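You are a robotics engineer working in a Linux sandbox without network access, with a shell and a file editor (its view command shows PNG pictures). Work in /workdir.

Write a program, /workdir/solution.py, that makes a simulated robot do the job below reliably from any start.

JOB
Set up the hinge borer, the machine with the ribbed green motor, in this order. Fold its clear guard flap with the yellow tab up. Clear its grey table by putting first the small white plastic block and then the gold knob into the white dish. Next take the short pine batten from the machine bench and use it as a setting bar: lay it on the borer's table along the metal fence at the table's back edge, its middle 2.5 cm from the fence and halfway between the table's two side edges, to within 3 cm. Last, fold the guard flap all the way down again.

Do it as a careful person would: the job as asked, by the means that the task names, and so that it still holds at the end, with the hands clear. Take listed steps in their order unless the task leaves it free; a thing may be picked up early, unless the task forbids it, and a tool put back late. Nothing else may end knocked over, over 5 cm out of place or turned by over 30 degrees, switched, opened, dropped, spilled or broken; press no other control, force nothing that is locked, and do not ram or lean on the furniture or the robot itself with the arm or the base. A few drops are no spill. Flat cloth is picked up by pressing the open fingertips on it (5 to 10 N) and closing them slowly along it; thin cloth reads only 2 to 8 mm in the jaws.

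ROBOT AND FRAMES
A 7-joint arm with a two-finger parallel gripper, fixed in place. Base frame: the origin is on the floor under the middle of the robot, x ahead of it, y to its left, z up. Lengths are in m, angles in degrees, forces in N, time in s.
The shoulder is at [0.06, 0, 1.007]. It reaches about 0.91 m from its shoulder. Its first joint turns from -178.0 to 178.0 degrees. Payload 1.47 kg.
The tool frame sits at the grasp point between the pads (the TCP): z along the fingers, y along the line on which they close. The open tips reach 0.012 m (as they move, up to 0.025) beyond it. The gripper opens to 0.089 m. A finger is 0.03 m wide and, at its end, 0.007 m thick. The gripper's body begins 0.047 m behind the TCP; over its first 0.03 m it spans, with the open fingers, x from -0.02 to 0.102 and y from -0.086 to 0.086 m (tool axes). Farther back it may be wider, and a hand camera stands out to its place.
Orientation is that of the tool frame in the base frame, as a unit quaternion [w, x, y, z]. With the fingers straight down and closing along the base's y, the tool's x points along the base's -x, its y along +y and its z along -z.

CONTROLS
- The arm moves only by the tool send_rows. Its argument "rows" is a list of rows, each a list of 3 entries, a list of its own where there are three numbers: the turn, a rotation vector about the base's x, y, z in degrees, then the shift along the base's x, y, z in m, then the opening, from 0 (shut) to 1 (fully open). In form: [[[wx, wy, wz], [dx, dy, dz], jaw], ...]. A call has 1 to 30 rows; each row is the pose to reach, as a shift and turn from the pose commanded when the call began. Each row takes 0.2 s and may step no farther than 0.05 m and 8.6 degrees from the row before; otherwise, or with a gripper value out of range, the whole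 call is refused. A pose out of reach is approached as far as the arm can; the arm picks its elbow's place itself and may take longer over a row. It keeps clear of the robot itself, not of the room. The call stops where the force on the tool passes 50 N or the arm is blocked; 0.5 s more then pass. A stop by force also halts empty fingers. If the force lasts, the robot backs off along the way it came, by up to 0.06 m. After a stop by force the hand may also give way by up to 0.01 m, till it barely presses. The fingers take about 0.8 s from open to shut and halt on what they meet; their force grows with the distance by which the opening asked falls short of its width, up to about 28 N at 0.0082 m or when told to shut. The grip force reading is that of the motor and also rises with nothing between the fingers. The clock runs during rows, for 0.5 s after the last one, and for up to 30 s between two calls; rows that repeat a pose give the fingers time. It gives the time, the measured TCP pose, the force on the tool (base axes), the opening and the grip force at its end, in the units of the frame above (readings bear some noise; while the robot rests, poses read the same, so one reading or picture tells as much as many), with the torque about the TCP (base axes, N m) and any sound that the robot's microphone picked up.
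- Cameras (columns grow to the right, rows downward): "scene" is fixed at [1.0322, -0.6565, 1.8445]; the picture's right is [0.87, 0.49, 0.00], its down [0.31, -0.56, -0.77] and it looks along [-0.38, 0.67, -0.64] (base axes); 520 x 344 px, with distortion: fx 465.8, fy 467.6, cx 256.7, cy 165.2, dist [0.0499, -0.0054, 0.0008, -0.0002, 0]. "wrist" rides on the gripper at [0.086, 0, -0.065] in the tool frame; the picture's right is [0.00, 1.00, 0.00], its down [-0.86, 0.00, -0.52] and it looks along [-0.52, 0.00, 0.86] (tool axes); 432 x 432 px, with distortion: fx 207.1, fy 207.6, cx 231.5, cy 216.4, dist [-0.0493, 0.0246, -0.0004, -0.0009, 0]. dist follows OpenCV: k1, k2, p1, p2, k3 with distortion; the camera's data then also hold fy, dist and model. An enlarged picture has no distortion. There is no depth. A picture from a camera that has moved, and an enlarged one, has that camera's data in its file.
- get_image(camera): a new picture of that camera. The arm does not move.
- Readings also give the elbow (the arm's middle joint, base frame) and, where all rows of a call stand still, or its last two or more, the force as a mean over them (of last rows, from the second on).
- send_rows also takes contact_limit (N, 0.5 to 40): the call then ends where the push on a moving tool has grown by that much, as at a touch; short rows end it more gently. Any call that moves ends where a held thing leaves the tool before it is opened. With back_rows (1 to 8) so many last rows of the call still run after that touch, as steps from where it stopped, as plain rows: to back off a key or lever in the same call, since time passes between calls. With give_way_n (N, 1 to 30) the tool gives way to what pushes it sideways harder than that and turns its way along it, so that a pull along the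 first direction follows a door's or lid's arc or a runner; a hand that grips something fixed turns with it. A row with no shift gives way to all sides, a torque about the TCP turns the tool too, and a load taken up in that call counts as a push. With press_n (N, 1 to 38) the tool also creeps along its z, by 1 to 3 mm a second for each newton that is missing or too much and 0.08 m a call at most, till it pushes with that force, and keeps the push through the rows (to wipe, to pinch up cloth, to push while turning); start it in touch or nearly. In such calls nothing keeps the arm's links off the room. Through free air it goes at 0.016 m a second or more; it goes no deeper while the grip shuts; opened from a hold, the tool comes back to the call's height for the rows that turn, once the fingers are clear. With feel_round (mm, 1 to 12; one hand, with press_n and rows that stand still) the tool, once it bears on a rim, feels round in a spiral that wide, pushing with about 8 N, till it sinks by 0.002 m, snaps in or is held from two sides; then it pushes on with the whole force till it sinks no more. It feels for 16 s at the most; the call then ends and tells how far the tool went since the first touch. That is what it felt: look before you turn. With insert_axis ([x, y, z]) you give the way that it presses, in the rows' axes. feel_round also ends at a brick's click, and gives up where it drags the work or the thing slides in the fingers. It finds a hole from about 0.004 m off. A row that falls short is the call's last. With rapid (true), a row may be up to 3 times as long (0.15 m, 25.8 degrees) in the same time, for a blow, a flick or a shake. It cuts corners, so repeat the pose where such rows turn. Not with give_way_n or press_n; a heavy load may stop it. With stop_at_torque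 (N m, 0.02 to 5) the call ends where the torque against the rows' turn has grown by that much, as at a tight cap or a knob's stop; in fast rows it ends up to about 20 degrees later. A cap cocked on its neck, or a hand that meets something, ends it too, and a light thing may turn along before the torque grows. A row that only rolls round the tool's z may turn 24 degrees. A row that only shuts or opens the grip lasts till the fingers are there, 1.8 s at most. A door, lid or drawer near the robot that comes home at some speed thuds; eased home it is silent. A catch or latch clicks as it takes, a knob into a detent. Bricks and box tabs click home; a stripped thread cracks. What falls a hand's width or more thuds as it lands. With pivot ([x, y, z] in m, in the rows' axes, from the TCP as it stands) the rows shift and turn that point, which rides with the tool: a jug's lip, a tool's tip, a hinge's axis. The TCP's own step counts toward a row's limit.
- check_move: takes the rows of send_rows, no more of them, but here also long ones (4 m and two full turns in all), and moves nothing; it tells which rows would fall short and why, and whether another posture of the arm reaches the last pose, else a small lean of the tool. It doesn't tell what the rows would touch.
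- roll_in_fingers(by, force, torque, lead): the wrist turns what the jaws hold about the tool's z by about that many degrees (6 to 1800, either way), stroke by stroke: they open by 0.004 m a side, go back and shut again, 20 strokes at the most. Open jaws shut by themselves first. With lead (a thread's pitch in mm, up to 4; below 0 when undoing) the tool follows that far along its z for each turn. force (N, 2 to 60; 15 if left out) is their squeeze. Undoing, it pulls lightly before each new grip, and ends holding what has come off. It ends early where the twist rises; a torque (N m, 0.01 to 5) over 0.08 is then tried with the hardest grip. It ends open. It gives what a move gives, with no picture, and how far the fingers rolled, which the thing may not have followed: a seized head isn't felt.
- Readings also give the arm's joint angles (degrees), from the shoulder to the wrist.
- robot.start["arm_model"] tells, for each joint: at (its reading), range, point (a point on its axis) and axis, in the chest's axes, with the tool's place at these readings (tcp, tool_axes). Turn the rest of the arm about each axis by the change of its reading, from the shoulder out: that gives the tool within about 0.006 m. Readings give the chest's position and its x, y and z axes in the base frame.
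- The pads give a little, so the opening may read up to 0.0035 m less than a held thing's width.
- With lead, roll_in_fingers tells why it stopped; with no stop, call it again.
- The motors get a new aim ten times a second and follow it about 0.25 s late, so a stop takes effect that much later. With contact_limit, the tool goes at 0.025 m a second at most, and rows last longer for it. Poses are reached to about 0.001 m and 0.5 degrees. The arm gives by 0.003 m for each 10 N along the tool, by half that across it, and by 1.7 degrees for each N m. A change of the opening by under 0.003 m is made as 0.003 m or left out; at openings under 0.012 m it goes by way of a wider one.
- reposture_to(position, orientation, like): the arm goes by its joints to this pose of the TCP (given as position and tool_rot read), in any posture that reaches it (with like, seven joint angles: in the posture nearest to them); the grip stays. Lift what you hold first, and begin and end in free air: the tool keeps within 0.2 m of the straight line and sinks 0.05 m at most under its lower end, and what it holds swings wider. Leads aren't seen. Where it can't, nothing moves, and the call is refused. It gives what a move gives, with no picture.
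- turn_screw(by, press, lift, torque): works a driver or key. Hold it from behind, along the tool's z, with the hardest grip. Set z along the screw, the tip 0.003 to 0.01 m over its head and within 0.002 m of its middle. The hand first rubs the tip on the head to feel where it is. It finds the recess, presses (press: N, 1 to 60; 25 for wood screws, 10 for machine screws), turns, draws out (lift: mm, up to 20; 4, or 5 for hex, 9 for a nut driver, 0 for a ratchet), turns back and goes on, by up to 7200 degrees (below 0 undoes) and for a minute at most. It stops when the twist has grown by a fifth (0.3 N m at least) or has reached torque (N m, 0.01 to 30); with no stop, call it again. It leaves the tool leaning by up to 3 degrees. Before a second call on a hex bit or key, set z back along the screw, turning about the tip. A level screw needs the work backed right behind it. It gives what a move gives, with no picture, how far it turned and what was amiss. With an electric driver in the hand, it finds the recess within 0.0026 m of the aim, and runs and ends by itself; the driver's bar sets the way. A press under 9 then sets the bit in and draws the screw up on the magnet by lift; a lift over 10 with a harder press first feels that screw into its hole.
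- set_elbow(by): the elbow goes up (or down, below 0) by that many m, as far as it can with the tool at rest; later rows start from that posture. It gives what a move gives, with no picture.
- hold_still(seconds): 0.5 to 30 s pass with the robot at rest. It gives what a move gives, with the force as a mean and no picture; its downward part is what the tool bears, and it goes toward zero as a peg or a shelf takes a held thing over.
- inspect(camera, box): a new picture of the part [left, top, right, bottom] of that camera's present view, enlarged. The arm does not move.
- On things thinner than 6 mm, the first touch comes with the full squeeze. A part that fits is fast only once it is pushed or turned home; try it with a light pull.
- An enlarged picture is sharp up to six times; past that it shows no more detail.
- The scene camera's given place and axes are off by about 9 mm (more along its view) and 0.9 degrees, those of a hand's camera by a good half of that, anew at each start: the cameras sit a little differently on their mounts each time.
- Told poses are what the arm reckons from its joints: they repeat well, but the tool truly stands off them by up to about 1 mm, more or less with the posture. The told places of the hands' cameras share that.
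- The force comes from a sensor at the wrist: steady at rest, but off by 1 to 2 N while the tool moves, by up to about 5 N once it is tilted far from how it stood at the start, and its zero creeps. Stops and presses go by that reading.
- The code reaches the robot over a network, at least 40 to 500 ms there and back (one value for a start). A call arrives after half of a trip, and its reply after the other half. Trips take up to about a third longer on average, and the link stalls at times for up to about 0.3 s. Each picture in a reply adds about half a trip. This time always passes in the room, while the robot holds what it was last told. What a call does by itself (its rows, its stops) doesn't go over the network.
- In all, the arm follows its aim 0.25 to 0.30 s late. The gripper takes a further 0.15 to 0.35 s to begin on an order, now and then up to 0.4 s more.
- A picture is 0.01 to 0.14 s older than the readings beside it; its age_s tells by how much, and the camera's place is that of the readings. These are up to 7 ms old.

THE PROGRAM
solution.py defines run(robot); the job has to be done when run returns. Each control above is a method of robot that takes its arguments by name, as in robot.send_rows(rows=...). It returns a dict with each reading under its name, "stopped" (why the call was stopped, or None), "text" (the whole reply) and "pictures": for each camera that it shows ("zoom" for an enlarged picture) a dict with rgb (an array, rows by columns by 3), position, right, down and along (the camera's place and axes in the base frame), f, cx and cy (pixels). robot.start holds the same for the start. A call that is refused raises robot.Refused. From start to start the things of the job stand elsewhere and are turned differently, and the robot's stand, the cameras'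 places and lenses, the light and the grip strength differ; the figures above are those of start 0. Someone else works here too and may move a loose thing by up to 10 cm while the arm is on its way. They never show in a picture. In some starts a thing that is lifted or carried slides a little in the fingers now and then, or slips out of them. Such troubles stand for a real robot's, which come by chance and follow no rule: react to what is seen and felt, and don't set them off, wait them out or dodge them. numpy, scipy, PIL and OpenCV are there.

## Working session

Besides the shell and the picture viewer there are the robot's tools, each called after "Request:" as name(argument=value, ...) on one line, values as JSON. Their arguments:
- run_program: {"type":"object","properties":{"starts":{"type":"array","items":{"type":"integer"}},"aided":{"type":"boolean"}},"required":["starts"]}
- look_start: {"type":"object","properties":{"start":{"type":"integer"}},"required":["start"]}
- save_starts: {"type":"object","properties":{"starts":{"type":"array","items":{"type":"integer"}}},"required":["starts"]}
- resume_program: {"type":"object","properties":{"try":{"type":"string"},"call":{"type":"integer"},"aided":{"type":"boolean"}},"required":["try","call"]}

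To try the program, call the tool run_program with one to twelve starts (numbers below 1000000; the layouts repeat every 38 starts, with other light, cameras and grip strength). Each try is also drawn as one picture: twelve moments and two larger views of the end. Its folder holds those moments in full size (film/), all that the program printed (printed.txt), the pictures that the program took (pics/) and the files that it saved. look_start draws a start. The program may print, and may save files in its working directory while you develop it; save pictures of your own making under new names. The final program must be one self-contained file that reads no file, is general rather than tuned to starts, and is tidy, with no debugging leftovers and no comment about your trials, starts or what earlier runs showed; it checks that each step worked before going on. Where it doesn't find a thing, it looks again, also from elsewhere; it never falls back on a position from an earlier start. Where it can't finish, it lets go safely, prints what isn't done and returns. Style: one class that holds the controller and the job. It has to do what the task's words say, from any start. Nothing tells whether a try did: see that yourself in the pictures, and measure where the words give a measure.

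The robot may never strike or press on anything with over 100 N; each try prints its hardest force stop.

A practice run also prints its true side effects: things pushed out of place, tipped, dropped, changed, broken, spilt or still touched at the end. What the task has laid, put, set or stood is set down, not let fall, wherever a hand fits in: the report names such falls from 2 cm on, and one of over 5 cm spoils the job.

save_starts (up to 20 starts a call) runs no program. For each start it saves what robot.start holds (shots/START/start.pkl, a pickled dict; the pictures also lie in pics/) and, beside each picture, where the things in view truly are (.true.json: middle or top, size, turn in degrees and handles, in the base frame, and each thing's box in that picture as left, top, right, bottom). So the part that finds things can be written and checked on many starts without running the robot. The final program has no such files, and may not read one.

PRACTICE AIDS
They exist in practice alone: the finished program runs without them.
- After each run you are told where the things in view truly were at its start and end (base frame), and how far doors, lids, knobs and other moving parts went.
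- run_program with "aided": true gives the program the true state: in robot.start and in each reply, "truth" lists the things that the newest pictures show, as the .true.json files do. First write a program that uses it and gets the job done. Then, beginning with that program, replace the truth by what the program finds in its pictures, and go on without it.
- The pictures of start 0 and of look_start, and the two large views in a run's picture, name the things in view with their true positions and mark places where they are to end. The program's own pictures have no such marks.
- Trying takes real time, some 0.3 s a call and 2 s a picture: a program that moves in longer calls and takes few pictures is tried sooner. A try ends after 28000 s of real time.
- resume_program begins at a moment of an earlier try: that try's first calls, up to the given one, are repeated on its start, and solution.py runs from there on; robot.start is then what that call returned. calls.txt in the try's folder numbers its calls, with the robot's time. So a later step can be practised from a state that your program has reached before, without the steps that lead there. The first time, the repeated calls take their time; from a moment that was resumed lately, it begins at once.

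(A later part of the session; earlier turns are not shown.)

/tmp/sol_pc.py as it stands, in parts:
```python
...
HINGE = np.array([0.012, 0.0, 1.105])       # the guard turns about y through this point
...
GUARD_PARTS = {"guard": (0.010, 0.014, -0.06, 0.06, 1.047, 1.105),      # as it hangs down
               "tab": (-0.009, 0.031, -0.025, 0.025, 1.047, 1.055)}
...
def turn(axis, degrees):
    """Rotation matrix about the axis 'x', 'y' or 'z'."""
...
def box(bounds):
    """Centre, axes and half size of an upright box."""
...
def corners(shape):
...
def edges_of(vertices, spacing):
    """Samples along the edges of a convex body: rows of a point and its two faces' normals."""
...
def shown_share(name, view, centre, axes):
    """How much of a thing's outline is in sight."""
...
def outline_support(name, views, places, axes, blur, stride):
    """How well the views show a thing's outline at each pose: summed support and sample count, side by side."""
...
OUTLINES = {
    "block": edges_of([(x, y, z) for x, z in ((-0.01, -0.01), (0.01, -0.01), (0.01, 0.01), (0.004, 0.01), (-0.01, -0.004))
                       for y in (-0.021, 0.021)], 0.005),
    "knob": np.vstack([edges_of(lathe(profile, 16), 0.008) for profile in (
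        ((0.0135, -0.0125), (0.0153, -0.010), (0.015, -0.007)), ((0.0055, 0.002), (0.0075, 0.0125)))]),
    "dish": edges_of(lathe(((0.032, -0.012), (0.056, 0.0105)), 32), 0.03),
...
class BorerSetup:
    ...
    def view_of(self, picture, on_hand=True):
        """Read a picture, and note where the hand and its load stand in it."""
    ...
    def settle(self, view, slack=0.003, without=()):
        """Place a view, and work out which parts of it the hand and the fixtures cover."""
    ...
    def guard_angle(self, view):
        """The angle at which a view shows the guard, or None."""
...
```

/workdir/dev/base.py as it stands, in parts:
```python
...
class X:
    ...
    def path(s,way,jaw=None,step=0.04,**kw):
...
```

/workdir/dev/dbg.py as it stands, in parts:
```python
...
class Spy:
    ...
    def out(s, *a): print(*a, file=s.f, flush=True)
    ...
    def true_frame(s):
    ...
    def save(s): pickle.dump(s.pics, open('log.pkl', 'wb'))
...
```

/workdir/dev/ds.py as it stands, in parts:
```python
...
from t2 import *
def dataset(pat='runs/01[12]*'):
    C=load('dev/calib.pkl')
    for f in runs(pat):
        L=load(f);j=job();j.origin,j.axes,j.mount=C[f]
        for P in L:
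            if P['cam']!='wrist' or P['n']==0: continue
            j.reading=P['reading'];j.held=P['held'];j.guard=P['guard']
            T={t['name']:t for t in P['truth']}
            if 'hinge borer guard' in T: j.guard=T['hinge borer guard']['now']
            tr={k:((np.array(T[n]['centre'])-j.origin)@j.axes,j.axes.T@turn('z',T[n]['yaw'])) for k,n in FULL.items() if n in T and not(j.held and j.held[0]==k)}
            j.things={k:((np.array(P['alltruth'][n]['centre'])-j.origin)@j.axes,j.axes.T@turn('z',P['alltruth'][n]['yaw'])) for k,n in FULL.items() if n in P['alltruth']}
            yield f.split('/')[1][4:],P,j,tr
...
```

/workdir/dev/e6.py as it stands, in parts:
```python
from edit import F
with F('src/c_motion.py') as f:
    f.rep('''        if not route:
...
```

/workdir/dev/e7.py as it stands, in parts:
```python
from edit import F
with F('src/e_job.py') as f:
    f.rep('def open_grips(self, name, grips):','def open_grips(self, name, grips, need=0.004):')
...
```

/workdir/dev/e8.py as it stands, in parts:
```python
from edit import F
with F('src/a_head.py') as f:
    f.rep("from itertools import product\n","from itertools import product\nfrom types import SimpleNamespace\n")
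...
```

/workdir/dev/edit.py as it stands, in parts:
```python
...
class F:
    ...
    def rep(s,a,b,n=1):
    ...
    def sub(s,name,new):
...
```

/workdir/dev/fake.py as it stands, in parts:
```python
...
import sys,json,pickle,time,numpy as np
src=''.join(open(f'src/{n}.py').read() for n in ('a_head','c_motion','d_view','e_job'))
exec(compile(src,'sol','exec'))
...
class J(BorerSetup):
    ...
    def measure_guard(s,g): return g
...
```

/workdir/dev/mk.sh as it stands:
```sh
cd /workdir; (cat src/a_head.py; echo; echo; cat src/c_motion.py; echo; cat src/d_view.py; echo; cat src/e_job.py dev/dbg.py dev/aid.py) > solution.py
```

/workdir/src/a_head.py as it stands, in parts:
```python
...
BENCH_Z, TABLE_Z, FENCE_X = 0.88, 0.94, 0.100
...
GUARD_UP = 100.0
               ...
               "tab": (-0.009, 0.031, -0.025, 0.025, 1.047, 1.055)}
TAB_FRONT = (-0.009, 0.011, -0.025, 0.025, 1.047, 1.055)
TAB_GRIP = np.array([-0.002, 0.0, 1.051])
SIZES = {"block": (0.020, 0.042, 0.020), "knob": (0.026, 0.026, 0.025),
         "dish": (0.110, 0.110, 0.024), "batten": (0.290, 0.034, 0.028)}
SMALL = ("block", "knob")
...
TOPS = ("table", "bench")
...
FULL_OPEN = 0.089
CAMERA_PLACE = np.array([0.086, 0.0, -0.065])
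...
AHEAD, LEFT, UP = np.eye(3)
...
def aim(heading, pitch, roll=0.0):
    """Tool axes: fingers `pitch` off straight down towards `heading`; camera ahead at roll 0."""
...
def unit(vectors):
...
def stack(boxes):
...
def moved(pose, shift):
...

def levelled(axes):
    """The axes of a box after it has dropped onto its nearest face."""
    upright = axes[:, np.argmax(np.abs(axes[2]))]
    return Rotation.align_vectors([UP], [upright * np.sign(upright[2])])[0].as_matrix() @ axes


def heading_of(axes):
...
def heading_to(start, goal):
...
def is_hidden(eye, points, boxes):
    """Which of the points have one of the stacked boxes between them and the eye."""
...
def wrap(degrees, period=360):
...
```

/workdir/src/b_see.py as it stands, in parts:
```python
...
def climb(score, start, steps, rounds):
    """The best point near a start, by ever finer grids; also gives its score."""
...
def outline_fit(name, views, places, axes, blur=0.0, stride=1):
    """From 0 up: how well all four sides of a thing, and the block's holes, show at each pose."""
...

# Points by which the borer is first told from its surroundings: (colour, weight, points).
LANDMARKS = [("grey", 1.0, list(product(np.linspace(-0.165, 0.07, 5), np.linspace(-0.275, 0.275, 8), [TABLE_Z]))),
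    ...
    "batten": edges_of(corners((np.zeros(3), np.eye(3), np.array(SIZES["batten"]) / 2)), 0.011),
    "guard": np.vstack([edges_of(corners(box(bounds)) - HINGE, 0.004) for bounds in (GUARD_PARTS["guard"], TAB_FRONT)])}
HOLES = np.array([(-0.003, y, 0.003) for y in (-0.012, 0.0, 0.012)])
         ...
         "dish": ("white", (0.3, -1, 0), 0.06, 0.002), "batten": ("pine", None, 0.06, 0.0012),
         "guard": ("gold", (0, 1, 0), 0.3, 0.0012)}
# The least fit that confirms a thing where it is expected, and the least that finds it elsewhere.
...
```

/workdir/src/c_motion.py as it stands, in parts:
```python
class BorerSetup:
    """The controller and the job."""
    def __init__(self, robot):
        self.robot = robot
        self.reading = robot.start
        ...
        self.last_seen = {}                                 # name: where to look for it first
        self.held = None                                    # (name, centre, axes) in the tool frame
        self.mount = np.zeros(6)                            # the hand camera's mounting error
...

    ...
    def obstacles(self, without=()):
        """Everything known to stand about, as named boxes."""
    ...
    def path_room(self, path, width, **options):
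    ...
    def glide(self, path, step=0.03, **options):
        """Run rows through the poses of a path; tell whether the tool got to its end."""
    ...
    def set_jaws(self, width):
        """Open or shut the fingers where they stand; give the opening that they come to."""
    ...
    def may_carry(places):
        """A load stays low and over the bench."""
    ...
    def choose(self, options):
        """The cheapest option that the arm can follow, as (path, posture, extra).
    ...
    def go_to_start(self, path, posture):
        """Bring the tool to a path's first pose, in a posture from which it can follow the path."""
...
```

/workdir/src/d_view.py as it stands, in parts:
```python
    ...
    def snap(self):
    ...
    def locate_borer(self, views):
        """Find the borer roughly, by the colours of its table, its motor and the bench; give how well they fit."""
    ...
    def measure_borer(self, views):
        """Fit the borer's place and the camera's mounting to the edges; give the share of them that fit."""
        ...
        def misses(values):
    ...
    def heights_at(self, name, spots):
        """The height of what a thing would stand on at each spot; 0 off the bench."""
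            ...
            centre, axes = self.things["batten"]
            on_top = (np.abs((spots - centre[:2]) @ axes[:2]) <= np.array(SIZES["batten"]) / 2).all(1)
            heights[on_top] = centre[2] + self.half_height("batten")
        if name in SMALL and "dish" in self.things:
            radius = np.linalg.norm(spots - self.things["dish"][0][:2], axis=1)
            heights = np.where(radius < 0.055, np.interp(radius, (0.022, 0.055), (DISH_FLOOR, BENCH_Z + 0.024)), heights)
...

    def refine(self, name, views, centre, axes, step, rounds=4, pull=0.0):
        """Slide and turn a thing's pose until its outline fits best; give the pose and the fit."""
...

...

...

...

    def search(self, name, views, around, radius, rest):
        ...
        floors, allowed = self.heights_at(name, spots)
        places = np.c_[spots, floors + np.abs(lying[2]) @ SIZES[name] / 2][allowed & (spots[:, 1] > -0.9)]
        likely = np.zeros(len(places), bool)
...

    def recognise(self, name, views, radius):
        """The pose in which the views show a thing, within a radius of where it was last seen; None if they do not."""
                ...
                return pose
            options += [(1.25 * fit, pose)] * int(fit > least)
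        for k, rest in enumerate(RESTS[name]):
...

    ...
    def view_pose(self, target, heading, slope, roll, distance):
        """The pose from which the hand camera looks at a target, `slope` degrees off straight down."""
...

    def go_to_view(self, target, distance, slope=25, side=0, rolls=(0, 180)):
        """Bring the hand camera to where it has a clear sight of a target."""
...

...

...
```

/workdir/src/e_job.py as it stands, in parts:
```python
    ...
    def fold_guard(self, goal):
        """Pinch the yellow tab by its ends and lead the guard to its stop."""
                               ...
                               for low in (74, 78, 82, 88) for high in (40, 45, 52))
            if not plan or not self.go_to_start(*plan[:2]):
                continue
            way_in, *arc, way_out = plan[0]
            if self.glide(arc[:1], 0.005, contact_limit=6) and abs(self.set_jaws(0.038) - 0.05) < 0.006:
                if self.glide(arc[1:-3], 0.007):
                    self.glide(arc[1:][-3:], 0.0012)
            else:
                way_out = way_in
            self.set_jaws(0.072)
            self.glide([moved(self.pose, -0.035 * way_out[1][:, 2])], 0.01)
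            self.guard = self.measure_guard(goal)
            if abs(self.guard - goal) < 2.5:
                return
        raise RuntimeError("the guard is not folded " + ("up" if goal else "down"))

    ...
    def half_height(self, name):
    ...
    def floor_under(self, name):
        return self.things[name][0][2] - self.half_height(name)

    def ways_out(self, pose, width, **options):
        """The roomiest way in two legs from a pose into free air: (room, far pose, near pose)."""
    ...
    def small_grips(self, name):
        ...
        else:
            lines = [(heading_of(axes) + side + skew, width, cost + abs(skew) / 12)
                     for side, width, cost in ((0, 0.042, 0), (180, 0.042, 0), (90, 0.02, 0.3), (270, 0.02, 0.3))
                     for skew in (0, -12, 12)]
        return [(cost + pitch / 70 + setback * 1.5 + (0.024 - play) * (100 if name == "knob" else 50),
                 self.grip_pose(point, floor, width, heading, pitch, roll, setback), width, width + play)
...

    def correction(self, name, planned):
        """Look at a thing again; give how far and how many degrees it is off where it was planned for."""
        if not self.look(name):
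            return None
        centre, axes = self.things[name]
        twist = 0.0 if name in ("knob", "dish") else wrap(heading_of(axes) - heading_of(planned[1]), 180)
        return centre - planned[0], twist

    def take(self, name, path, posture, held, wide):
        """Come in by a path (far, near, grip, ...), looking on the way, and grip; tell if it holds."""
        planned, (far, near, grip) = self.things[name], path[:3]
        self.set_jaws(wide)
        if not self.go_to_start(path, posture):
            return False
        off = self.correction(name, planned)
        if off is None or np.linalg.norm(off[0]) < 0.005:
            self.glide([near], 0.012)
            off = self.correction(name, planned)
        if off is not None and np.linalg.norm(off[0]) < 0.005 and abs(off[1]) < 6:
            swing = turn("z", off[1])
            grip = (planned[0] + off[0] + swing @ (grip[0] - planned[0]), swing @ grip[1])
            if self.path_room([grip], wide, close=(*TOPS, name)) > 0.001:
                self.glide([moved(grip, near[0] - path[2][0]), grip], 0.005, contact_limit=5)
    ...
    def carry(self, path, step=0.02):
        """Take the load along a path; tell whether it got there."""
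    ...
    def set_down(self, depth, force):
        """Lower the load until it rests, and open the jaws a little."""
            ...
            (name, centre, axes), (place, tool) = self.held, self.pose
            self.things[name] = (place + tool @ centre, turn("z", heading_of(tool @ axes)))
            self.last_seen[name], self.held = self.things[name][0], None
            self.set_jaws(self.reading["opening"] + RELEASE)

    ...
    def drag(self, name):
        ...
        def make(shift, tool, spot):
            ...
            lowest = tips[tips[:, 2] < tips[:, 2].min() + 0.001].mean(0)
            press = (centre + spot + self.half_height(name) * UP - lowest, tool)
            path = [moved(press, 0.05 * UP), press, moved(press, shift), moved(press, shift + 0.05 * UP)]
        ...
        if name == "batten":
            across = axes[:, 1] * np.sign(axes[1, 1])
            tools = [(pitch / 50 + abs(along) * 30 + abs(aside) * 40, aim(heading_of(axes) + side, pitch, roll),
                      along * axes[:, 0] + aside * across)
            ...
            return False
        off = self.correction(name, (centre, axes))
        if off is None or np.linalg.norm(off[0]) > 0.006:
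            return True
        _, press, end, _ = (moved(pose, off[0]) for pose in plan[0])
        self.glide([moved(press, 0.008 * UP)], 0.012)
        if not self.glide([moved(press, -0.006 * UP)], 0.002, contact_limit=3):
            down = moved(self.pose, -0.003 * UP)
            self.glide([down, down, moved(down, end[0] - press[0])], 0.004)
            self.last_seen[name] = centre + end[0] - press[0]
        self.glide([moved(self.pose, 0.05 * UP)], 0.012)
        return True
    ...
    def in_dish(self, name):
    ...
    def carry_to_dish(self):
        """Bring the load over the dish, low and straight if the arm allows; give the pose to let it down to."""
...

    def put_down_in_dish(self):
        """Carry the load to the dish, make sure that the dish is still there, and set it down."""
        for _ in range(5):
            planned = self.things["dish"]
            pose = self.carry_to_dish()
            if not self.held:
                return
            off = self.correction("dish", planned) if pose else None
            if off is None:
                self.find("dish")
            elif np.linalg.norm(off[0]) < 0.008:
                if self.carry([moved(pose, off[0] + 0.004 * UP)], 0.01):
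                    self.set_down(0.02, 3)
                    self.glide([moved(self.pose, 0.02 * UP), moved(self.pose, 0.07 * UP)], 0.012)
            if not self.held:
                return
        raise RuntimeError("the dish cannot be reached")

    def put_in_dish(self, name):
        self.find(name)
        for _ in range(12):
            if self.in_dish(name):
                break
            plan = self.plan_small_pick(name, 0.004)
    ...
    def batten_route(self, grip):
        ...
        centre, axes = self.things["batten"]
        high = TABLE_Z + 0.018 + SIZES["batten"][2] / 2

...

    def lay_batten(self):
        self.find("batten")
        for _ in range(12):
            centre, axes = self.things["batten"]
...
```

View /workdir/dev/t.png

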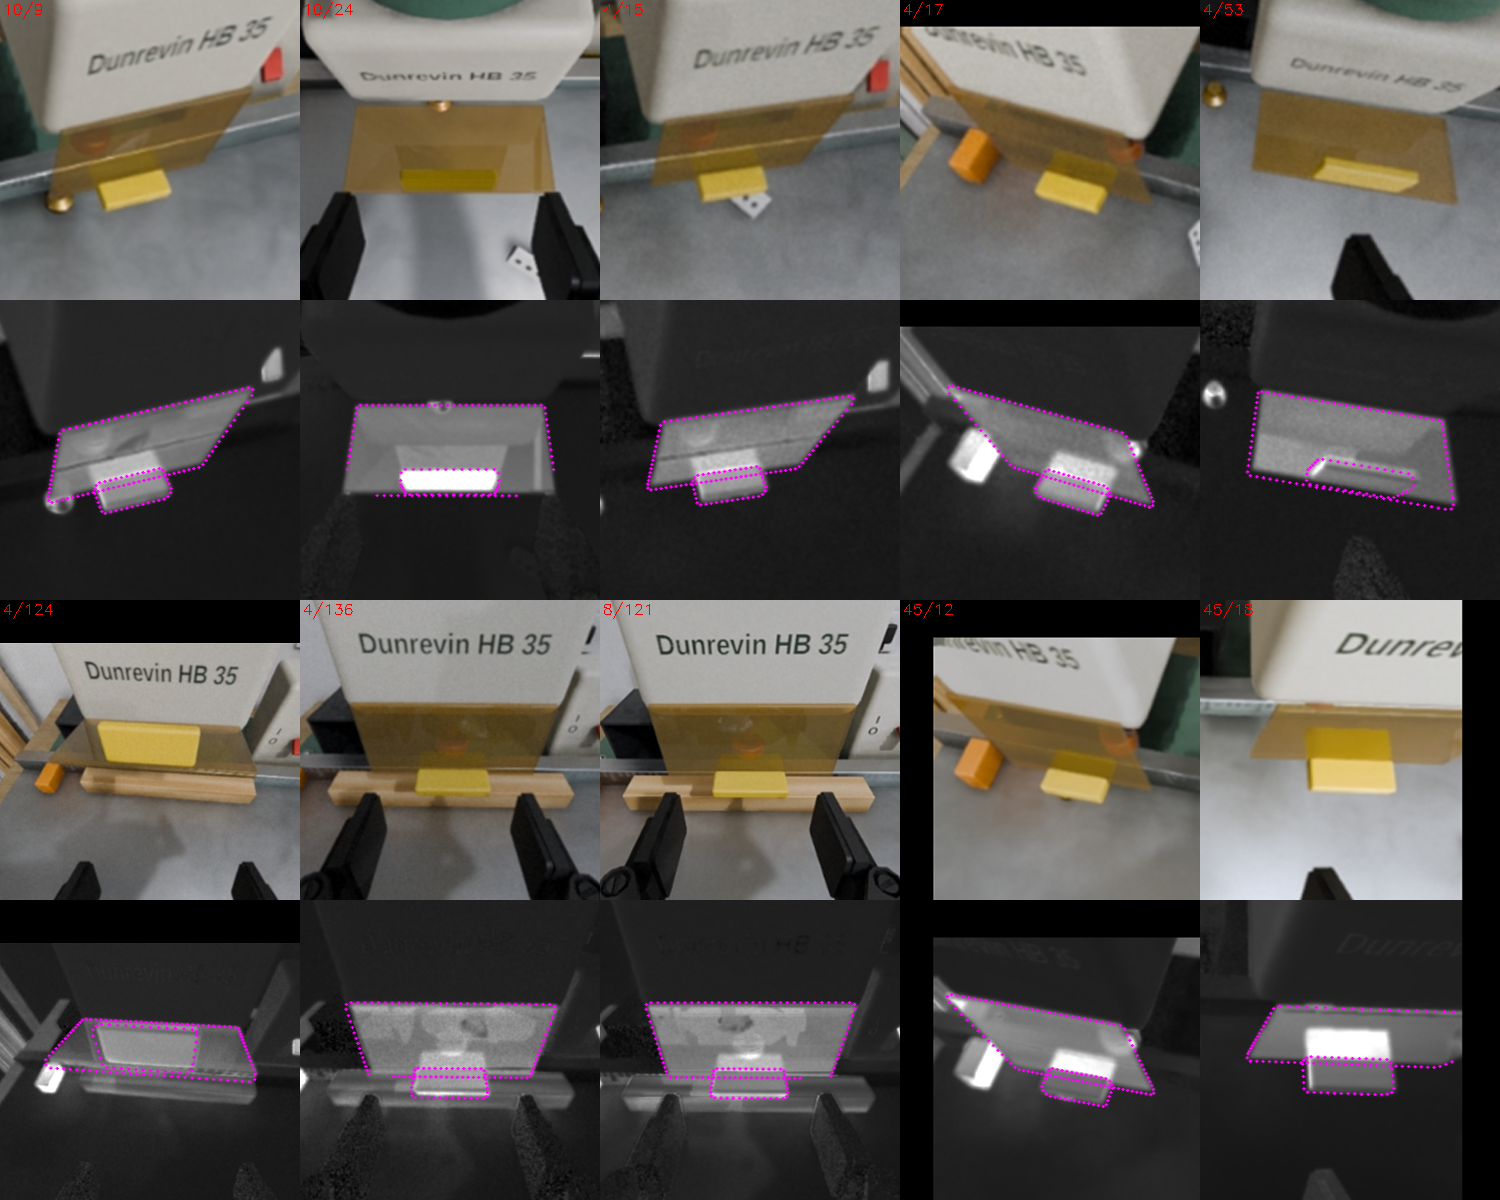

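```bash
cd /workdir && export OMP_NUM_THREADS=1 OPENBLAS_NUM_THREADS=1 && cat > dev/t6.py <<'EOF'
from ds import *
D=[]
for r,P,j,tr in dataset('runs/01[12]*'):
    v=j.settle(j.view_of(P),0.02,without=GUARD_PARTS);s=shown_share('guard',v,HINGE,turn('y',j.guard))
    if s<.8 or np.linalg.norm(v.eye-HINGE)>.3 or (r=='start9' and P['n']>70) or (r=='start22' and 100<P['n']<200): continue
    D.append((v,j.guard))
print(len(D))
def sc(b):
    OUTLINES['guard']=edges_of(corners(box(b))-HINGE,.004);t=[[],[]]
    for v,g in D:
        s,c=outline_support('guard',[v],HINGE[None],turn('y',g)[None],.0015,1);t[int(g>50)].append(s.sum()/c.sum())
    return np.round([np.mean(x) for x in t],3)
b0=[0.010,0.014,-.06,.06,1.047,1.105]
print(sc(b0))
for k,ds in ((0,(-.001,.001)),(1,(-.001,.001)),(2,(-.001,.001)),(3,(-.001,.001)),(4,(-.001,.001,.002,.003,.004)),(5,(-.002,-.001,.001))):
    for d in ds:
        b=list(b0);b[k]+=d;print(k,d,sc(b))
EOF
python3 dev/t6.py
```

```text
99
[0.24 0.28]
0 -0.001 [0.22 0.26]
0 0.001 [0.27 0.24]
1 -0.001 [0.24 0.29]
1 0.001 [0.19 0.27]
2 -0.001 [0.21 0.25]
2 0.001 [0.26 0.27]
3 -0.001 [0.26 0.28]
3 0.001 [0.22 0.25]
4 -0.001 [0.24 0.27]
4 0.001 [0.25 0.32]
4 0.002 [0.27 0.4 ]
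4 0.003 [0.29 0.43]
4 0.004 [0.31 0.42]
5 -0.002 [0.21 0.19]
5 -0.001 [0.23 0.24]
5 0.001 [0.19 0.25]
```

```bash
cd /workdir && export OMP_NUM_THREADS=1 OPENBLAS_NUM_THREADS=1 && cat > /tmp/e.py <<'EOF'
import sys;sys.path.insert(0,'dev')
from edit import F
with F('src/b_see.py') as f:
    f.rep('''np.vstack([edges_of(corners(box(bounds)) - HINGE, 0.004) for bounds in (GUARD_PARTS["guard"], TAB_FRONT)])}''',
    '''edges_of(corners(box(FLAP)) - HINGE, 0.004)}''')
    f.rep('''"guard": ("gold", (0, 1, 0), 0.3, 0.0012)}''','''"guard": ("gold", (0, 1, 0), 0.15, 0.0015)}''')
with F('src/a_head.py') as f:
    f.rep('''TAB_FRONT = (''','''FLAP = (0.0105, 0.0135, -0.0595, 0.0595, 1.050, 1.105)
TAB_FRONT = (''')
EOF
python3 /tmp/e.py; cat > dev/t6.py <<'EOF'
from ds import *
A=np.arange(-10,111,1.)
for r,P,j,tr in dataset('runs/01[12]*'):
    v=j.settle(j.view_of(P),0.02,without=GUARD_PARTS);s=shown_share('guard',v,HINGE,turn('y',j.guard))
    if s<.8 or np.linalg.norm(v.eye-HINGE)>.3 or (r=='start9' and P['n']>70) or (r=='start22' and 100<P['n']<200): continue
    if abs(P['width']-.072)>1e-6 and r[5:] not in('4','10','38','45','5','8'): continue
    s,c=outline_support('guard',[v],np.tile(HINGE,(len(A),1)),turn('y',A[:,None]),.0015,1);f=s.sum(1)/(c.sum(1)+20)
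    a=j.guard_angle(v);print(r,P['n'],'*' if abs(P['width']-.072)<1e-6 else ' ',round(j.guard,1),A[f.argmax()],f.max().round(2),f[abs(A-j.guard)>15].max().round(2),'|',j.dbg[0]*(1,1e3,1e3),round(j.dbg[1],2),((v.eye-HINGE)*1e3).round())
EOF
python3 dev/t6.py
```

```text
start10 5   -0.0 -1.0 0.36 0.24 | [0. 0. 0.] 0.25 [-189.  -40.  170.]
start10 9   -0.0 -2.0 0.43 0.27 | [-1.25  0.25 -0.75] 0.35 [-163.  139.  171.]
start10 14   -0.0 -2.0 0.39 0.32 | [-1.75 -1.13 -0.25] 0.34 [-161. -185.  172.]
start10 24 * 99.9 98.0 0.52 0.45 | [100.5   -0.62   0.25] 0.46 [-71.  -2. 182.]
start10 48   99.9 98.0 0.53 0.4 | [100.    -0.75   0.38] 0.45 [-91.  10. 197.]
start10 113   99.9 100.0 0.48 0.29 | [97.5  -0.5  -1.13] 0.4 [-98.  -2. 200.]
start10 122 * 0.2 1.0 0.43 0.41 | [ 0.75 -0.88  1.  ] 0.43 [-112.   -2.   65.]
start13 160 * 0.0 -2.0 0.43 0.39 | [-1.25 -0.88  1.  ] 0.4 [-115.    3.   50.]
start22 20 * 99.7 100.0 0.54 0.41 | [100.     0.12   0.12] 0.45 [-66.   2. 173.]
start29 170 * -0.0 -3.0 0.47 0.36 | [ 0.25  0.12 -0.12] 0.41 [-103.   -7.   67.]
start4 11   -0.0 -3.0 0.44 0.3 | [-2.5   0.38  0.5 ] 0.31 [-175.    8.  160.]
start4 15   -0.0 -3.0 0.37 0.26 | [-1.5   1.88 -1.5 ] 0.36 [-156.  123.  163.]
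start4 17   -0.0 -1.0 0.39 0.29 | [-1.75 -1.13 -0.25] 0.32 [-151. -194.  164.]
start4 25 * 99.8 99.0 0.46 0.37 | [100.5    1.38  -0.5 ] 0.48 [-62.  -0. 174.]
start4 29   99.8 100.0 0.59 0.33 | [99.    0.25 -0.62] 0.54 [-84. -76. 119.]
start4 53   99.8 104.0 0.39 0.27 | [99.5   2.38 -0.88] 0.47 [-89.  76. 189.]
start4 124   99.8 98.0 0.35 0.31 | [97.   -0.62 -0.75] 0.33 [-123.  -17.   82.]
start4 136 * 0.0 2.0 0.39 0.38 | [0.5  2.12 0.5 ] 0.44 [-107.    1.   55.]
start5 5   -0.0 -4.0 0.18 0.17 | [10.5   0.12 -2.38] 0.22 [-265.  -36.  104.]
start5 9   -0.0 -3.0 0.37 0.22 | [-1.    1.63 -2.  ] 0.33 [-151.  147.  160.]
start5 11   -0.0 -3.0 0.38 0.29 | [-3.25 -0.75 -1.25] 0.32 [-155. -177.  159.]
start5 19 * 99.6 101.0 0.53 0.39 | [100.75   0.12   0.  ] 0.42 [-61.   2. 170.]
start5 23   99.6 101.0 0.28 0.03 | [98.5   0.75 -2.38] 0.41 [-170.  -38.  115.]
start5 87   99.6 98.0 0.13 0.04 | [97.5 -0.5  0. ] 0.1 [-258.    3.  117.]
start5 103   99.6 102.0 0.44 0.29 | [98.5   0.75 -1.5 ] 0.38 [-89.   7. 188.]
start5 112 * 3.8 4.0 0.48 0.35 | [ 4.75  0.5  -0.5 ] 0.42 [-97.   1.  60.]
start5 121 * 0.0 0.0 0.47 0.31 | [ 1.25 -0.25 -0.62] 0.41 [-96.   1.  59.]
start8 5   -0.0 -6.0 0.41 0.3 | [ 6.25  0.12 -0.38] 0.26 [-267.  -34.  113.]
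start8 8   -0.0 -1.0 0.48 0.25 | [-0.75  0.5  -1.  ] 0.43 [-156.  147.  167.]
start8 11   -0.0 -2.0 0.48 0.34 | [-1.5   0.12 -0.25] 0.39 [-160. -175.  167.]
start8 22 * 100.0 98.0 0.56 0.48 | [99.25  0.5   0.75] 0.51 [-66.   5. 177.]
start8 111   100.0 98.0 0.51 0.38 | [97.25  0.5  -0.38] 0.41 [-94.   8. 194.]
start8 121 * 0.1 -2.0 0.44 0.37 | [0.25 0.75 1.13] 0.43 [-114.    2.   56.]
start9 21 * 99.5 98.0 0.57 0.48 | [99.25  0.12  0.38] 0.51 [-74.  -8. 175.]
start38 6   -0.0 -2.0 0.43 0.28 | [-2.5   0.12 -0.12] 0.3 [-184.  -43.  163.]
start38 13   -0.0 -2.0 0.42 0.27 | [-1.25  0.88 -0.62] 0.36 [-160.  140.  163.]
start38 15   -0.0 -2.0 0.41 0.31 | [-1.5  -0.5  -0.75] 0.34 [-159. -188.  163.]
start45 6   -0.0 -4.0 0.21 0.18 | [ 7.25  0.5  -2.5 ] 0.24 [-261.  -32.  104.]
start45 8   -0.0 -2.0 0.45 0.28 | [-1.25  1.   -1.13] 0.37 [-154.  141.  155.]
start45 12   -0.0 -3.0 0.38 0.32 | [-3.25 -1.75 -1.5 ] 0.33 [-155. -184.  156.]
```

```bash
cd /workdir && export OMP_NUM_THREADS=1 OPENBLAS_NUM_THREADS=1 && cat > /tmp/e.py <<'EOF'
import sys;sys.path.insert(0,'dev')
from edit import F
with F('src/b_see.py') as f:
    f.rep('''# Points by which the borer''','''# Where the hand camera surveys the bench from: (target, side, rolls).
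OUTLOOKS = [((-0.02, -0.40, 0.89), 0, (180,)), ((-0.02, -0.05, TABLE_Z), 0, (180,)),
            ((0.0, 0.10, TABLE_Z), -20, (0,)), ((0.0, -0.15, TABLE_Z), 20, (0,))]
# Points by which the borer''')
with F('src/c_motion.py') as f:
    f.rep('''        self.held = None   ''','''        self.misses = dict.fromkeys(SIZES, 0)               # name: looks that failed since it last moved
        self.held = None   ''')
with F('src/d_view.py') as f:
    f.sub('guard_angle','''
    def guard_angle(self, expected):
        """The guard's angle as the hand camera sees it; of two that look alike, the one nearer the expected."""
        view = self.settle(self.snap(), 0.02, GUARD_PARTS)

        def score(trials):
            sums, counts = outline_support("guard", [view], HINGE + trials[:, 1:] @ view.axes[:, :2].T,
                                           turn("y", trials[:, :1]), 0.0015, 1)
            return (sums.sum(1) / (counts.sum(1) + 20) - 5 * np.linalg.norm(trials[:, 1:], axis=1)
                    - 0.08 * np.clip(np.abs(trials[:, 0] - expected) / 10 - 1, 0, 1))

        trials = np.array(list(product(np.arange(0.0, GUARD_UP + 1, 2), (-0.0015, 0, 0.0015), (-0.0015, 0, 0.0015))))
        best, fit = climb(score, trials[np.argmax(score(trials))], (1.0, 0.0005, 0.0005), 3)
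        return np.clip(best[0], 0.0, GUARD_UP) if fit > 0.2 else None
''')
    f.rep('''    def refine(self''','''    def resting(self, name, centre, axes):
        """The pose in which a thing comes to rest when it is let go."""
        axes = levelled(axes)
        return np.append(centre[:2], self.heights_at(name, centre[None])[0][0] + half_height(name, axes)), axes

    def refine(self''')
    f.rep('''(np.abs((spots - centre[:2]) @ axes[:2])''','''(np.abs((spots[:, :2] - centre[:2]) @ axes[:2])''')
    f.rep('''centre[2] + self.half_height("batten")''','''centre[2] + half_height("batten", axes)''')
    f.rep('''np.linalg.norm(spots - self.things["dish"][0][:2], axis=1)''','''np.linalg.norm(spots[:, :2] - self.things["dish"][0][:2], axis=1)''')
    f.rep('''floors + np.abs(lying[2]) @ SIZES[name] / 2]''','''floors + half_height(name, lying)]''')
    f.rep('''options += [(1.25 * fit, pose)]''','''options += [(1.15 * fit, pose)]''')
    f.sub('go_to_view','''
    def go_to_view(self, target, distance, slope, side, rolls=(0, 180), marks=None):
        """Bring the hand camera to where it has a clear sight of a target, and of the marks round it."""
        facing = heading_to(self.shoulder, target) / 2 + side
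        if marks is None:
            marks = target + np.array([0.03 * turn("z", angle)[:, 0] for angle in range(0, 360, 60)])
        solids = stack(self.obstacles((*SIZES, "bench")).values())

        def make(pose):
            if self.path_room([pose], self.width, load=self.held) < 0.025:
                return None
            if self.held and not self.may_carry(pose[0][None]):
                return None
            return 4.0 * is_hidden(pose[0] + pose[1] @ CAMERA_PLACE, marks, solids).mean(), [pose], None

        if not self.held:
            self.set_jaws(FULL_OPEN)
        plan = self.choose((abs(swing) / 50 + abs(tilt) / 25 + (stretch - 1) * 2,
                            lambda pose=self.view_pose(target, facing + swing, slope + tilt, roll, distance * stretch): make(pose))
                           for swing, tilt, roll, stretch in product((0, -25, 25, -50, 50), (0, -15, 15, 30), rolls, (1, 1.25)))
        return bool(plan) and self.go_to_start(*plan[:2])

    def look_round(self, shift):
        """Pictures of the whole bench, one after another; `shift` varies the side that they are taken from."""
        for target, side, rolls in OUTLOOKS:
            if self.go_to_view(np.array(target), 0.36, 25, side + shift, rolls):
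                yield self.snap()

    def survey(self):
        """Find the borer, measure its place, and note the loose things that show."""
        scene, wrist = (self.view_of(self.reading["pictures"][camera], camera == "wrist") for camera in ("scene", "wrist"))
        swings = [35, -70]
        while self.locate_borer([scene, wrist]) < 80:
            if not swings:
                raise RuntimeError("the hinge borer is not found")
            self.glide([(self.pose[0], turn("z", swings.pop(0)) @ self.pose[1])])
            wrist = self.snap()
        rough, views, self.margin = (self.origin, self.axes, self.mount), [], 0.04
        for shift in (0, 25, -25):
            for view in self.look_round(shift):
                views.append(view)
                self.origin, self.axes, self.mount = rough
                if self.measure_borer([wrist, *views]) > 0.6:
                    self.margin = 0.01
                else:
                    (self.origin, self.axes, self.mount), self.margin = rough, 0.04
            if len(views) >= 3 and self.margin < 0.04:
                break
        else:
            raise RuntimeError("the hinge borer's table is not seen well enough")
        self.margin = 0.0
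        views = [self.settle(view) for view in views]
        for name, (middle, radius) in HAUNTS.items():
            self.last_seen[name] = np.array(middle)
            self.note(name, self.recognise(name, views, radius))

    def note(self, name, pose):
        """Record where a thing is; what lies in the dish goes along with it."""
        if pose is None:
            return
        shift = pose[0] - self.things.get(name, pose)[0]
        if np.linalg.norm(shift) > 0.01:
            self.misses[name] = 0
            for content in self.contents() if name == "dish" else ():
                self.note(content, moved(self.things[content], shift))
        self.things[name], self.last_seen[name] = pose, pose[0]

    def contents(self):
        return [name for name in SMALL if name in self.things and self.in_dish(name) and not (self.held and self.held[0] == name)]

    def update(self, name, view):
        """Bring a thing's pose up to date from a view; False if it ought to show there but does not.

        A slanting view tells little along its line of sight. A thing that was found in its
        place after one such miss is trusted to be there at the next.
        """
        centre, axes = self.things[name]
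        if shown_share(name, view, centre, axes) < (0.3 if name == "batten" else 0.5):
            return True
        pose = self.recognise(name, [view], 0.12)
        if pose is None:
            self.misses[name] += 1
            return self.misses[name] > 1
        ray = unit(centre - view.eye) * (1, 1, 0)
        self.note(name, moved(pose, -ray * (ray @ (pose[0] - centre)) * (np.linalg.norm(pose[0] - centre) < 0.01)))
        return True

    def find_nearby(self, name):
        """Look for a thing near where it was last seen: from here, then from above and from the sides."""
        views, before = [], None
        for slope, side in ((None, 0), (15, 0), (40, 0), (25, 50), (25, -50)):
            marks = corners((*self.things[name], np.array(SIZES[name]) / 2)) + 0.012 * UP if name in self.things else None
            if slope and not self.go_to_view(self.last_seen[name], 0.28, slope, side, marks=marks):
                continue
            views.append(self.snap())
            pose = self.recognise(name, views[-1:], 0.13)
            if pose:
                ray = pose[0] - views[-1].eye
                clear = shown_share(name, views[-1], *pose) > 0.85 and np.linalg.norm(ray) < min(0.4, -ray[2] / 0.6)
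                if clear or (before and np.linalg.norm(pose[0] - before[0]) < 0.005):
                    break
                self.last_seen[name], before = pose[0], pose
        else:
            pose = self.recognise(name, views, 0.13)
        self.note(name, pose)
        return pose is not None

    def find(self, name):
        """Find a thing, near where it was last seen or else anywhere on the bench."""
        for shift in (0, 25, None):
            if self.find_nearby(name):
                return
            if shift is not None:
                self.things.pop(name, None)
                self.note(name, self.recognise(name, list(self.look_round(shift)), 0.9))
        raise RuntimeError(f"the {name} is not found")
''')
with F('src/b_see.py') as f:
    f.rep('''# Points by which the borer''','''# Where each thing is looked for first: (middle, radius).
HAUNTS = {"dish": ((0.0, -0.25, BENCH_Z), 0.65), "batten": ((0.0, -0.25, BENCH_Z), 0.65),
          "block": ((0.0, 0.0, TABLE_Z), 0.29), "knob": ((0.0, 0.0, TABLE_Z), 0.29)}
# Points by which the borer''')
with F('src/a_head.py') as f:
    f.rep('''def levelled(axes):''','''def half_height(name, axes):
    return np.abs(axes[2]) @ SIZES[name] / 2


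def levelled(axes):''')
with F('src/e_job.py') as f:
    f.sub('half_height','')
    f.rep('''self.things[name][0][2] - self.half_height(name)''','''self.things[name][0][2] - half_height(name, self.things[name][1])''')
    f.rep('''self.half_height(name) * UP''','''half_height(name, axes) * UP''')
    f.rep('''            way_in, *arc, way_out = plan[0]
            if self.glide(arc[:1], 0.005, contact_limit=6) and abs(self.set_jaws(0.038) - 0.05) < 0.006:
                if self.glide(arc[1:-3], 0.007):
                    self.glide(arc[1:][-3:], 0.0012)
            else:
                way_out = way_in
            self.set_jaws(0.072)
            self.glide([moved(self.pose, -0.035 * way_out[1][:, 2])], 0.01)
            self.guard = self.measure_guard(goal)
            if abs(self.guard - goal) < 2.5:
                return
''','''            arc = plan[0][1:-1]
            if self.glide(arc[:1], 0.005, contact_limit=6) and abs(self.set_jaws(0.038) - 0.05) < 0.006:
                if self.glide(arc[1:-3], 0.007):
                    self.glide(arc[1:][-3:], 0.0012)
                nearest = np.argmin([np.linalg.norm(pose[0] - self.pose[0]) for pose in arc])
                self.guard = np.clip(np.linspace(self.guard, end, len(arc))[nearest], 0.0, GUARD_UP)
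            self.set_jaws(0.072)
            self.glide([moved(self.pose, -0.035 * self.pose[1][:, 2])], 0.01)
            seen = self.guard_angle(self.guard)
            if seen is None and self.go_to_view(HINGE, 0.22, 45, 35, (0,), HINGE[None] - 0.02 * AHEAD):
                seen = self.guard_angle(self.guard)
            if seen is not None and abs(seen - goal) < 2.5 + 1.5 * attempt:
                self.guard = goal
                return
            self.guard = self.guard if seen is None else seen
''')
    f.rep('''            lines = [(heading_of(axes) + side + skew, width, cost + abs(skew) / 12)
                     for side, width, cost in ((0, 0.042, 0), (180, 0.042, 0), (90, 0.02, 0.3), (270, 0.02, 0.3))
                     for skew in (0, -12, 12)]
''','''            lines = [(heading_of(axes[:, k:]) + side + skew, width, 0.3 * (k != 1) + abs(skew) / 12)
                     for k, width in enumerate(SIZES[name]) if abs(axes[2, k]) < 0.5
                     for side, skew in product((90, -90), (0, -12, 12))]
''')
    f.sub('correction','''
    def correction(self, name, planned):
        """Look at a thing again; give how far and how many degrees it is off where it was planned for."""
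        if not self.update(name, self.snap()):
            return np.full(3, np.inf), 0.0
        centre, axes = self.things[name]
        if name == "knob":
            return centre - planned[0], 0.0
        swing = Rotation.from_matrix(axes @ planned[1].T).as_rotvec(degrees=True)
        return centre - planned[0], wrap(swing[2], 180) if np.linalg.norm(swing[:2]) < 1 else 90.0

    def come_near(self, name, planned, near, step=0.012):
        """Go on to a pose close to a thing, looking before and after; give its shift and twist if it is still about in place."""
        shift, twist = self.correction(name, planned)
        if np.linalg.norm(shift) < 0.012 and abs(twist) < 12:
            self.glide([near], step)
            shift, twist = self.correction(name, planned)
            if np.linalg.norm(shift) < 0.008 and abs(twist) < 8:
                return shift, twist
        return None
''')
    f.rep('''        off = self.correction(name, planned)
        if off is None or np.linalg.norm(off[0]) < 0.005:
            self.glide([near], 0.012)
            off = self.correction(name, planned)
        if off is not None and np.linalg.norm(off[0]) < 0.005 and abs(off[1]) < 6:
''','''        off = self.come_near(name, planned, near)
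        if off:
''')
    f.rep('''            self.things[name] = (place + tool @ centre, turn("z", heading_of(tool @ axes)))
            self.last_seen[name], self.held = self.things[name][0], None
''','''            self.note(name, self.resting(name, place + tool @ centre, tool @ axes))
            self.held = None
''')
    f.rep('''        off = self.correction(name, planned)
        if off is not None and np.linalg.norm(off[0]) > 0.006:
            return True
        self.glide([near], 0.012)
        if self.glide([start], 0.005, contact_limit=5):
            done = self.glide(stroke, 0.005, contact_limit=force)
            self.last_seen[name], self.things[name] = plan[2], (plan[2], planned[1])
''','''        if not self.come_near(name, planned, near):
            self.glide([far], 0.012)
            return True
        if self.glide([start], 0.005, contact_limit=5):
            done = self.glide(stroke, 0.005, contact_limit=force)
            self.note(name, (plan[2], planned[1]))
''')
    f.rep('''            across = axes[:, 1] * np.sign(axes[1, 1])
''','''            across = np.cross(UP, axes[:, 0]) * np.sign(axes[0, 0])
''')
    f.rep('''        off = self.correction(name, (centre, axes))
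        if off is None or np.linalg.norm(off[0]) > 0.006:
            return True
        _, press, end, _ = (moved(pose, off[0]) for pose in plan[0])
        self.glide([moved(press, 0.008 * UP)], 0.012)
        if not self.glide([moved(press, -0.006 * UP)], 0.002, contact_limit=3):
            down = moved(self.pose, -0.003 * UP)
            self.glide([down, down, moved(down, end[0] - press[0])], 0.004)
            self.last_seen[name] = centre + end[0] - press[0]
''','''        _, press, end, _ = plan[0]
        off = self.come_near(name, (centre, axes), moved(press, 0.012 * UP))
        if off and not self.glide([moved(press, off[0] + 0.006 * UP), moved(press, off[0] - 0.006 * UP)], 0.002, contact_limit=3):
            down = moved(self.pose, -0.003 * UP)
            self.glide([down, down, moved(down, end[0] - press[0])], 0.004)
            self.note(name, moved((centre, axes), end[0] - press[0]))
''')
    f.sub('put_down_in_dish','''
    def put_down_in_dish(self):
        """Carry the load to the dish, make sure that the dish and its contents are still there, and set it down."""
        for _ in range(6):
            planned = dict(self.things)
            pose = self.carry_to_dish()
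            if not self.held:
                return
            view = self.snap()
            if pose is None or not self.update("dish", view):
                self.find("dish")
                continue
            for name in self.contents():
                self.update(name, view)
            shift = self.things["dish"][0] - planned["dish"][0]
            strayed = [self.things[name][0] - planned[name][0] - shift for name in self.contents()]
            if np.linalg.norm([shift, *strayed], axis=1).max() < 0.008 and self.carry([moved(pose, shift + 0.014 * UP)], 0.01):
                self.set_down(0.035, 3)
                self.glide([moved(self.pose, 0.02 * UP), moved(self.pose, 0.07 * UP)], 0.012)
            if not self.held:
                return
        raise RuntimeError("the dish cannot be reached")
''')
    f.rep('''    def put_in_dish(self, name):
        self.find(name)
''','''    def put_in_dish(self, name):
''')
    f.rep('''    def lay_batten(self):
        self.find("batten")
''','''    def lay_batten(self):
''')
    f.rep('''high = TABLE_Z + 0.018 + SIZES["batten"][2] / 2''','''high = TABLE_Z + 0.018 + half_height("batten", axes)''')
    f.sub('run','''
    def raise_guard(self):
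        """Fold the guard up, and find what it hid."""
        self.survey()
        self.fold_guard(GUARD_UP)
        for name in SIZES.keys() - self.things.keys():
            self.find(name)

    def check_dish(self):
        """See that both things still lie in the dish, and put back one that does not."""
        self.find("dish")
        for name in SMALL:
            self.find(name)
            self.put_in_dish(name)

    def withdraw(self):
        """Set down what the hand still holds, and take the hand clear of everything."""
        if self.held:
            self.set_down(0.35, 5)
        _, far, near = self.ways_out(self.pose, self.reading["opening"], close=(*TOPS, *SIZES))
        self.glide([near, far], 0.012)
        self.go_to_view(np.array([-0.05, 0.0, TABLE_Z]), 0.36, 35, 0)

    def run(self):
        steps = [("fold the guard up", self.raise_guard),
                 ("put the block into the dish", lambda: self.put_in_dish("block")),
                 ("put the knob into the dish", lambda: self.put_in_dish("knob")),
                 ("lay the batten along the fence", self.lay_batten),
                 ("check the dish", self.check_dish),
                 ("fold the guard down", lambda: self.fold_guard(0.0))]
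        try:
            while steps:
                steps[0][1]()
                steps.pop(0)
        except (RuntimeError, self.robot.Refused) as trouble:
            print(f"Stopped, because {trouble}. Not done: {', '.join(task for task, _ in steps)}.")
        if self.things:
            self.withdraw()
''')
EOF
python3 /tmp/e.py; grep -n "half_height\|self.look(\|measure_guard" src/*.py
```

```text
src/a_head.py:154:def half_height(name, axes):
src/d_view.py:104:            heights[on_top] = centre[2] + half_height("batten", axes)
src/d_view.py:113:        return np.append(centre[:2], self.heights_at(name, centre[None])[0][0] + half_height(name, axes)), axes
src/d_view.py:135:        places = np.c_[spots, floors + half_height(name, lying)][allowed & (spots[:, 1] > -0.9)]
src/e_job.py:42:        return self.things[name][0][2] - half_height(name, self.things[name][1])
src/e_job.py:260:            press = (centre + spot + half_height(name, axes) * UP - lowest, tool)
src/e_job.py:415:        high = TABLE_Z + 0.018 + half_height("batten", axes)
```

```bash
cd /workdir && export OMP_NUM_THREADS=1 OPENBLAS_NUM_THREADS=1 && cat > /tmp/e.py <<'EOF'
import sys;sys.path.insert(0,'dev')
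from edit import F
with F('src/e_job.py') as f:
    f.rep('''        for name in SIZES.keys() - self.things.keys():
            self.find(name)
''','''        for name in HAUNTS:
            if name not in self.things:
                self.find(name)
''')
with F('src/d_view.py') as f:
    f.rep('''self.path_room([pose], self.width, load=self.held) < 0.025''','''self.path_room([pose], width, load=self.held) < 0.025''')
    f.rep('''        if not self.held:
            self.set_jaws(FULL_OPEN)
        plan''','''        plan''')
    f.rep('''        facing = heading_to(self.shoulder, target) / 2 + side
''','''        facing = heading_to(self.shoulder, target) / 2 + side
        width = self.reading["opening"] if self.held else FULL_OPEN
''')
    f.rep('''        return bool(plan) and self.go_to_start(*plan[:2])
''','''        if not plan or not self.go_to_start(*plan[:2]):
            return False
        if not self.held:
            self.set_jaws(FULL_OPEN)
        return True
''')
EOF
python3 /tmp/e.py
cat > src/f_tail.py <<'EOF'


def run(robot):
    BorerSetup(robot).run()
EOF
cat > dev/mk.sh <<'EOF'
# usage: mk.sh [final]
cd /workdir
body() { cat src/a_head.py; echo; echo; cat src/b_see.py; echo; echo; cat src/c_motion.py; echo; cat src/d_view.py; echo; cat src/e_job.py; }
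if [ "$1" = final ]; then (body; cat src/f_tail.py) > solution.py; else (body; cat dev/dbg.py dev/log.py $1) > solution.py; fi
python3 -m py_compile solution.py && wc -l solution.py
EOF
cat > dev/log.py <<'EOF'


FULL = dict(block='corner block', knob='door knob', dish='trinket dish', batten='pine batten')
def desc(pose):
    p,R=pose;z=R[:,2];pit=np.degrees(np.arccos(np.clip(-z[2],-1,1)));h=np.degrees(np.arctan2(z[1],z[0])) if pit>1 else heading_of(R)
    roll=heading_of(aim(h,pit).T@R);return f'h{h:.0f}/p{pit:.0f}/r{roll:.0f}'
class Logged(BorerSetup):
    ev = None
    def say(self, *a, key=None):
        self.robot.out('##', *a)
        if key: self.ev = (self.ev or []) + [f'{self.robot.n}:{key}']
    def err(self, name, pose):
        t = self.robot.truth.get(FULL[name])
        if pose is None: return 'NONE'
        s = f'{(pose[0]*1e3).round()} h{heading_of(pose[1]):.0f} up{pose[1][2].round(1)}'
        if t:
            e = (pose[0] - (np.array(t['centre']) - self.origin) @ self.axes) * 1e3
            s += f" err{e.round(1)} {wrap(heading_of(self.axes @ pose[1]) - t['yaw'], 180):.0f} tilt{t['tilt']:.0f}"
            if np.linalg.norm(e) > 6: self.say(key=f'ERR-{name}{np.linalg.norm(e):.0f}')
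        return s
    def recognise(self, name, views, radius):
        p = super().recognise(name, views, radius)
        self.say('recognise', name, len(views), radius, self.err(name, p), p and 'fit %.2f shown %.2f' % (outline_fit(name, views, p[0][None], p[1][None])[0], shown_share(name, views[-1], *p)), key=None if p else 'none-' + name)
        return p
    def measure_borer(self, views):
        q = super().measure_borer(views); s = ''
        if 'hinge borer table' in self.robot.truth:
            o, R = self.robot.true_frame(); s = (((self.origin - o) @ R)[:2] * 1e3).round(1), round(wrap(heading_of(self.axes) - heading_of(R)), 2)
        self.say('measure', len(views), round(q, 2), s, np.degrees(self.mount[:3]), self.mount[3:] * 1e3); self.q = q; return q
    def guard_angle(self, e):
        a = super().guard_angle(e); t = self.robot.truth.get('hinge borer guard', {}).get('now')
        self.say('guard', e, a, t, key=f'guard{a if a is None else round(a)}'); return a
    def take(self, name, path, *a):
        self.say('TAKE', name, desc(path[2]), a[1:]); r = super().take(name, path, *a); self.say('TOOK', r, key=f'take-{name}-{desc(path[2])}-{r}'); return r
    def still_held(self):
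        r = super().still_held()
        if not r: self.say('LOST', key='LOST')
        return r
    def travel(self, g):
        r = super().travel(g)
        if not r: self.say('NOROUTE', key='NOROUTE')
        return r
    def go_to_view(self, *a, **k):
        r = super().go_to_view(*a, **k); self.say('VIEW', r, desc(self.pose), key=None if r else 'NOVIEW'); return r
def _wrap(n):
    def g(self, *a, **k):
        self.say(n, [x for x in a if isinstance(x, str)], key=n if n in ('sweep_out', 'drag', 'push_batten') else None); return getattr(BorerSetup, n)(self, *a, **k)
    setattr(Logged, n, g)
for _n in ('sweep_out', 'drag', 'push_batten', 'find', 'put_down_in_dish', 'check_dish', 'withdraw', 'lay_batten', 'fold_guard'): _wrap(_n)
def run(robot):
    s = Spy(robot); j = Logged(s); s.job = j
    try: j.run()
    finally:
        s.save(); print(f"q{getattr(j, 'q', 0):.2f} t{j.reading['time']:.0f} n{s.n}", *(j.ev or []))
EOF
sed -i "s/('a_head','c_motion','d_view','e_job')/('a_head','b_see','c_motion','d_view','e_job')/" dev/fake.py
sh dev/mk.sh
```

```text
1684 solution.py
```

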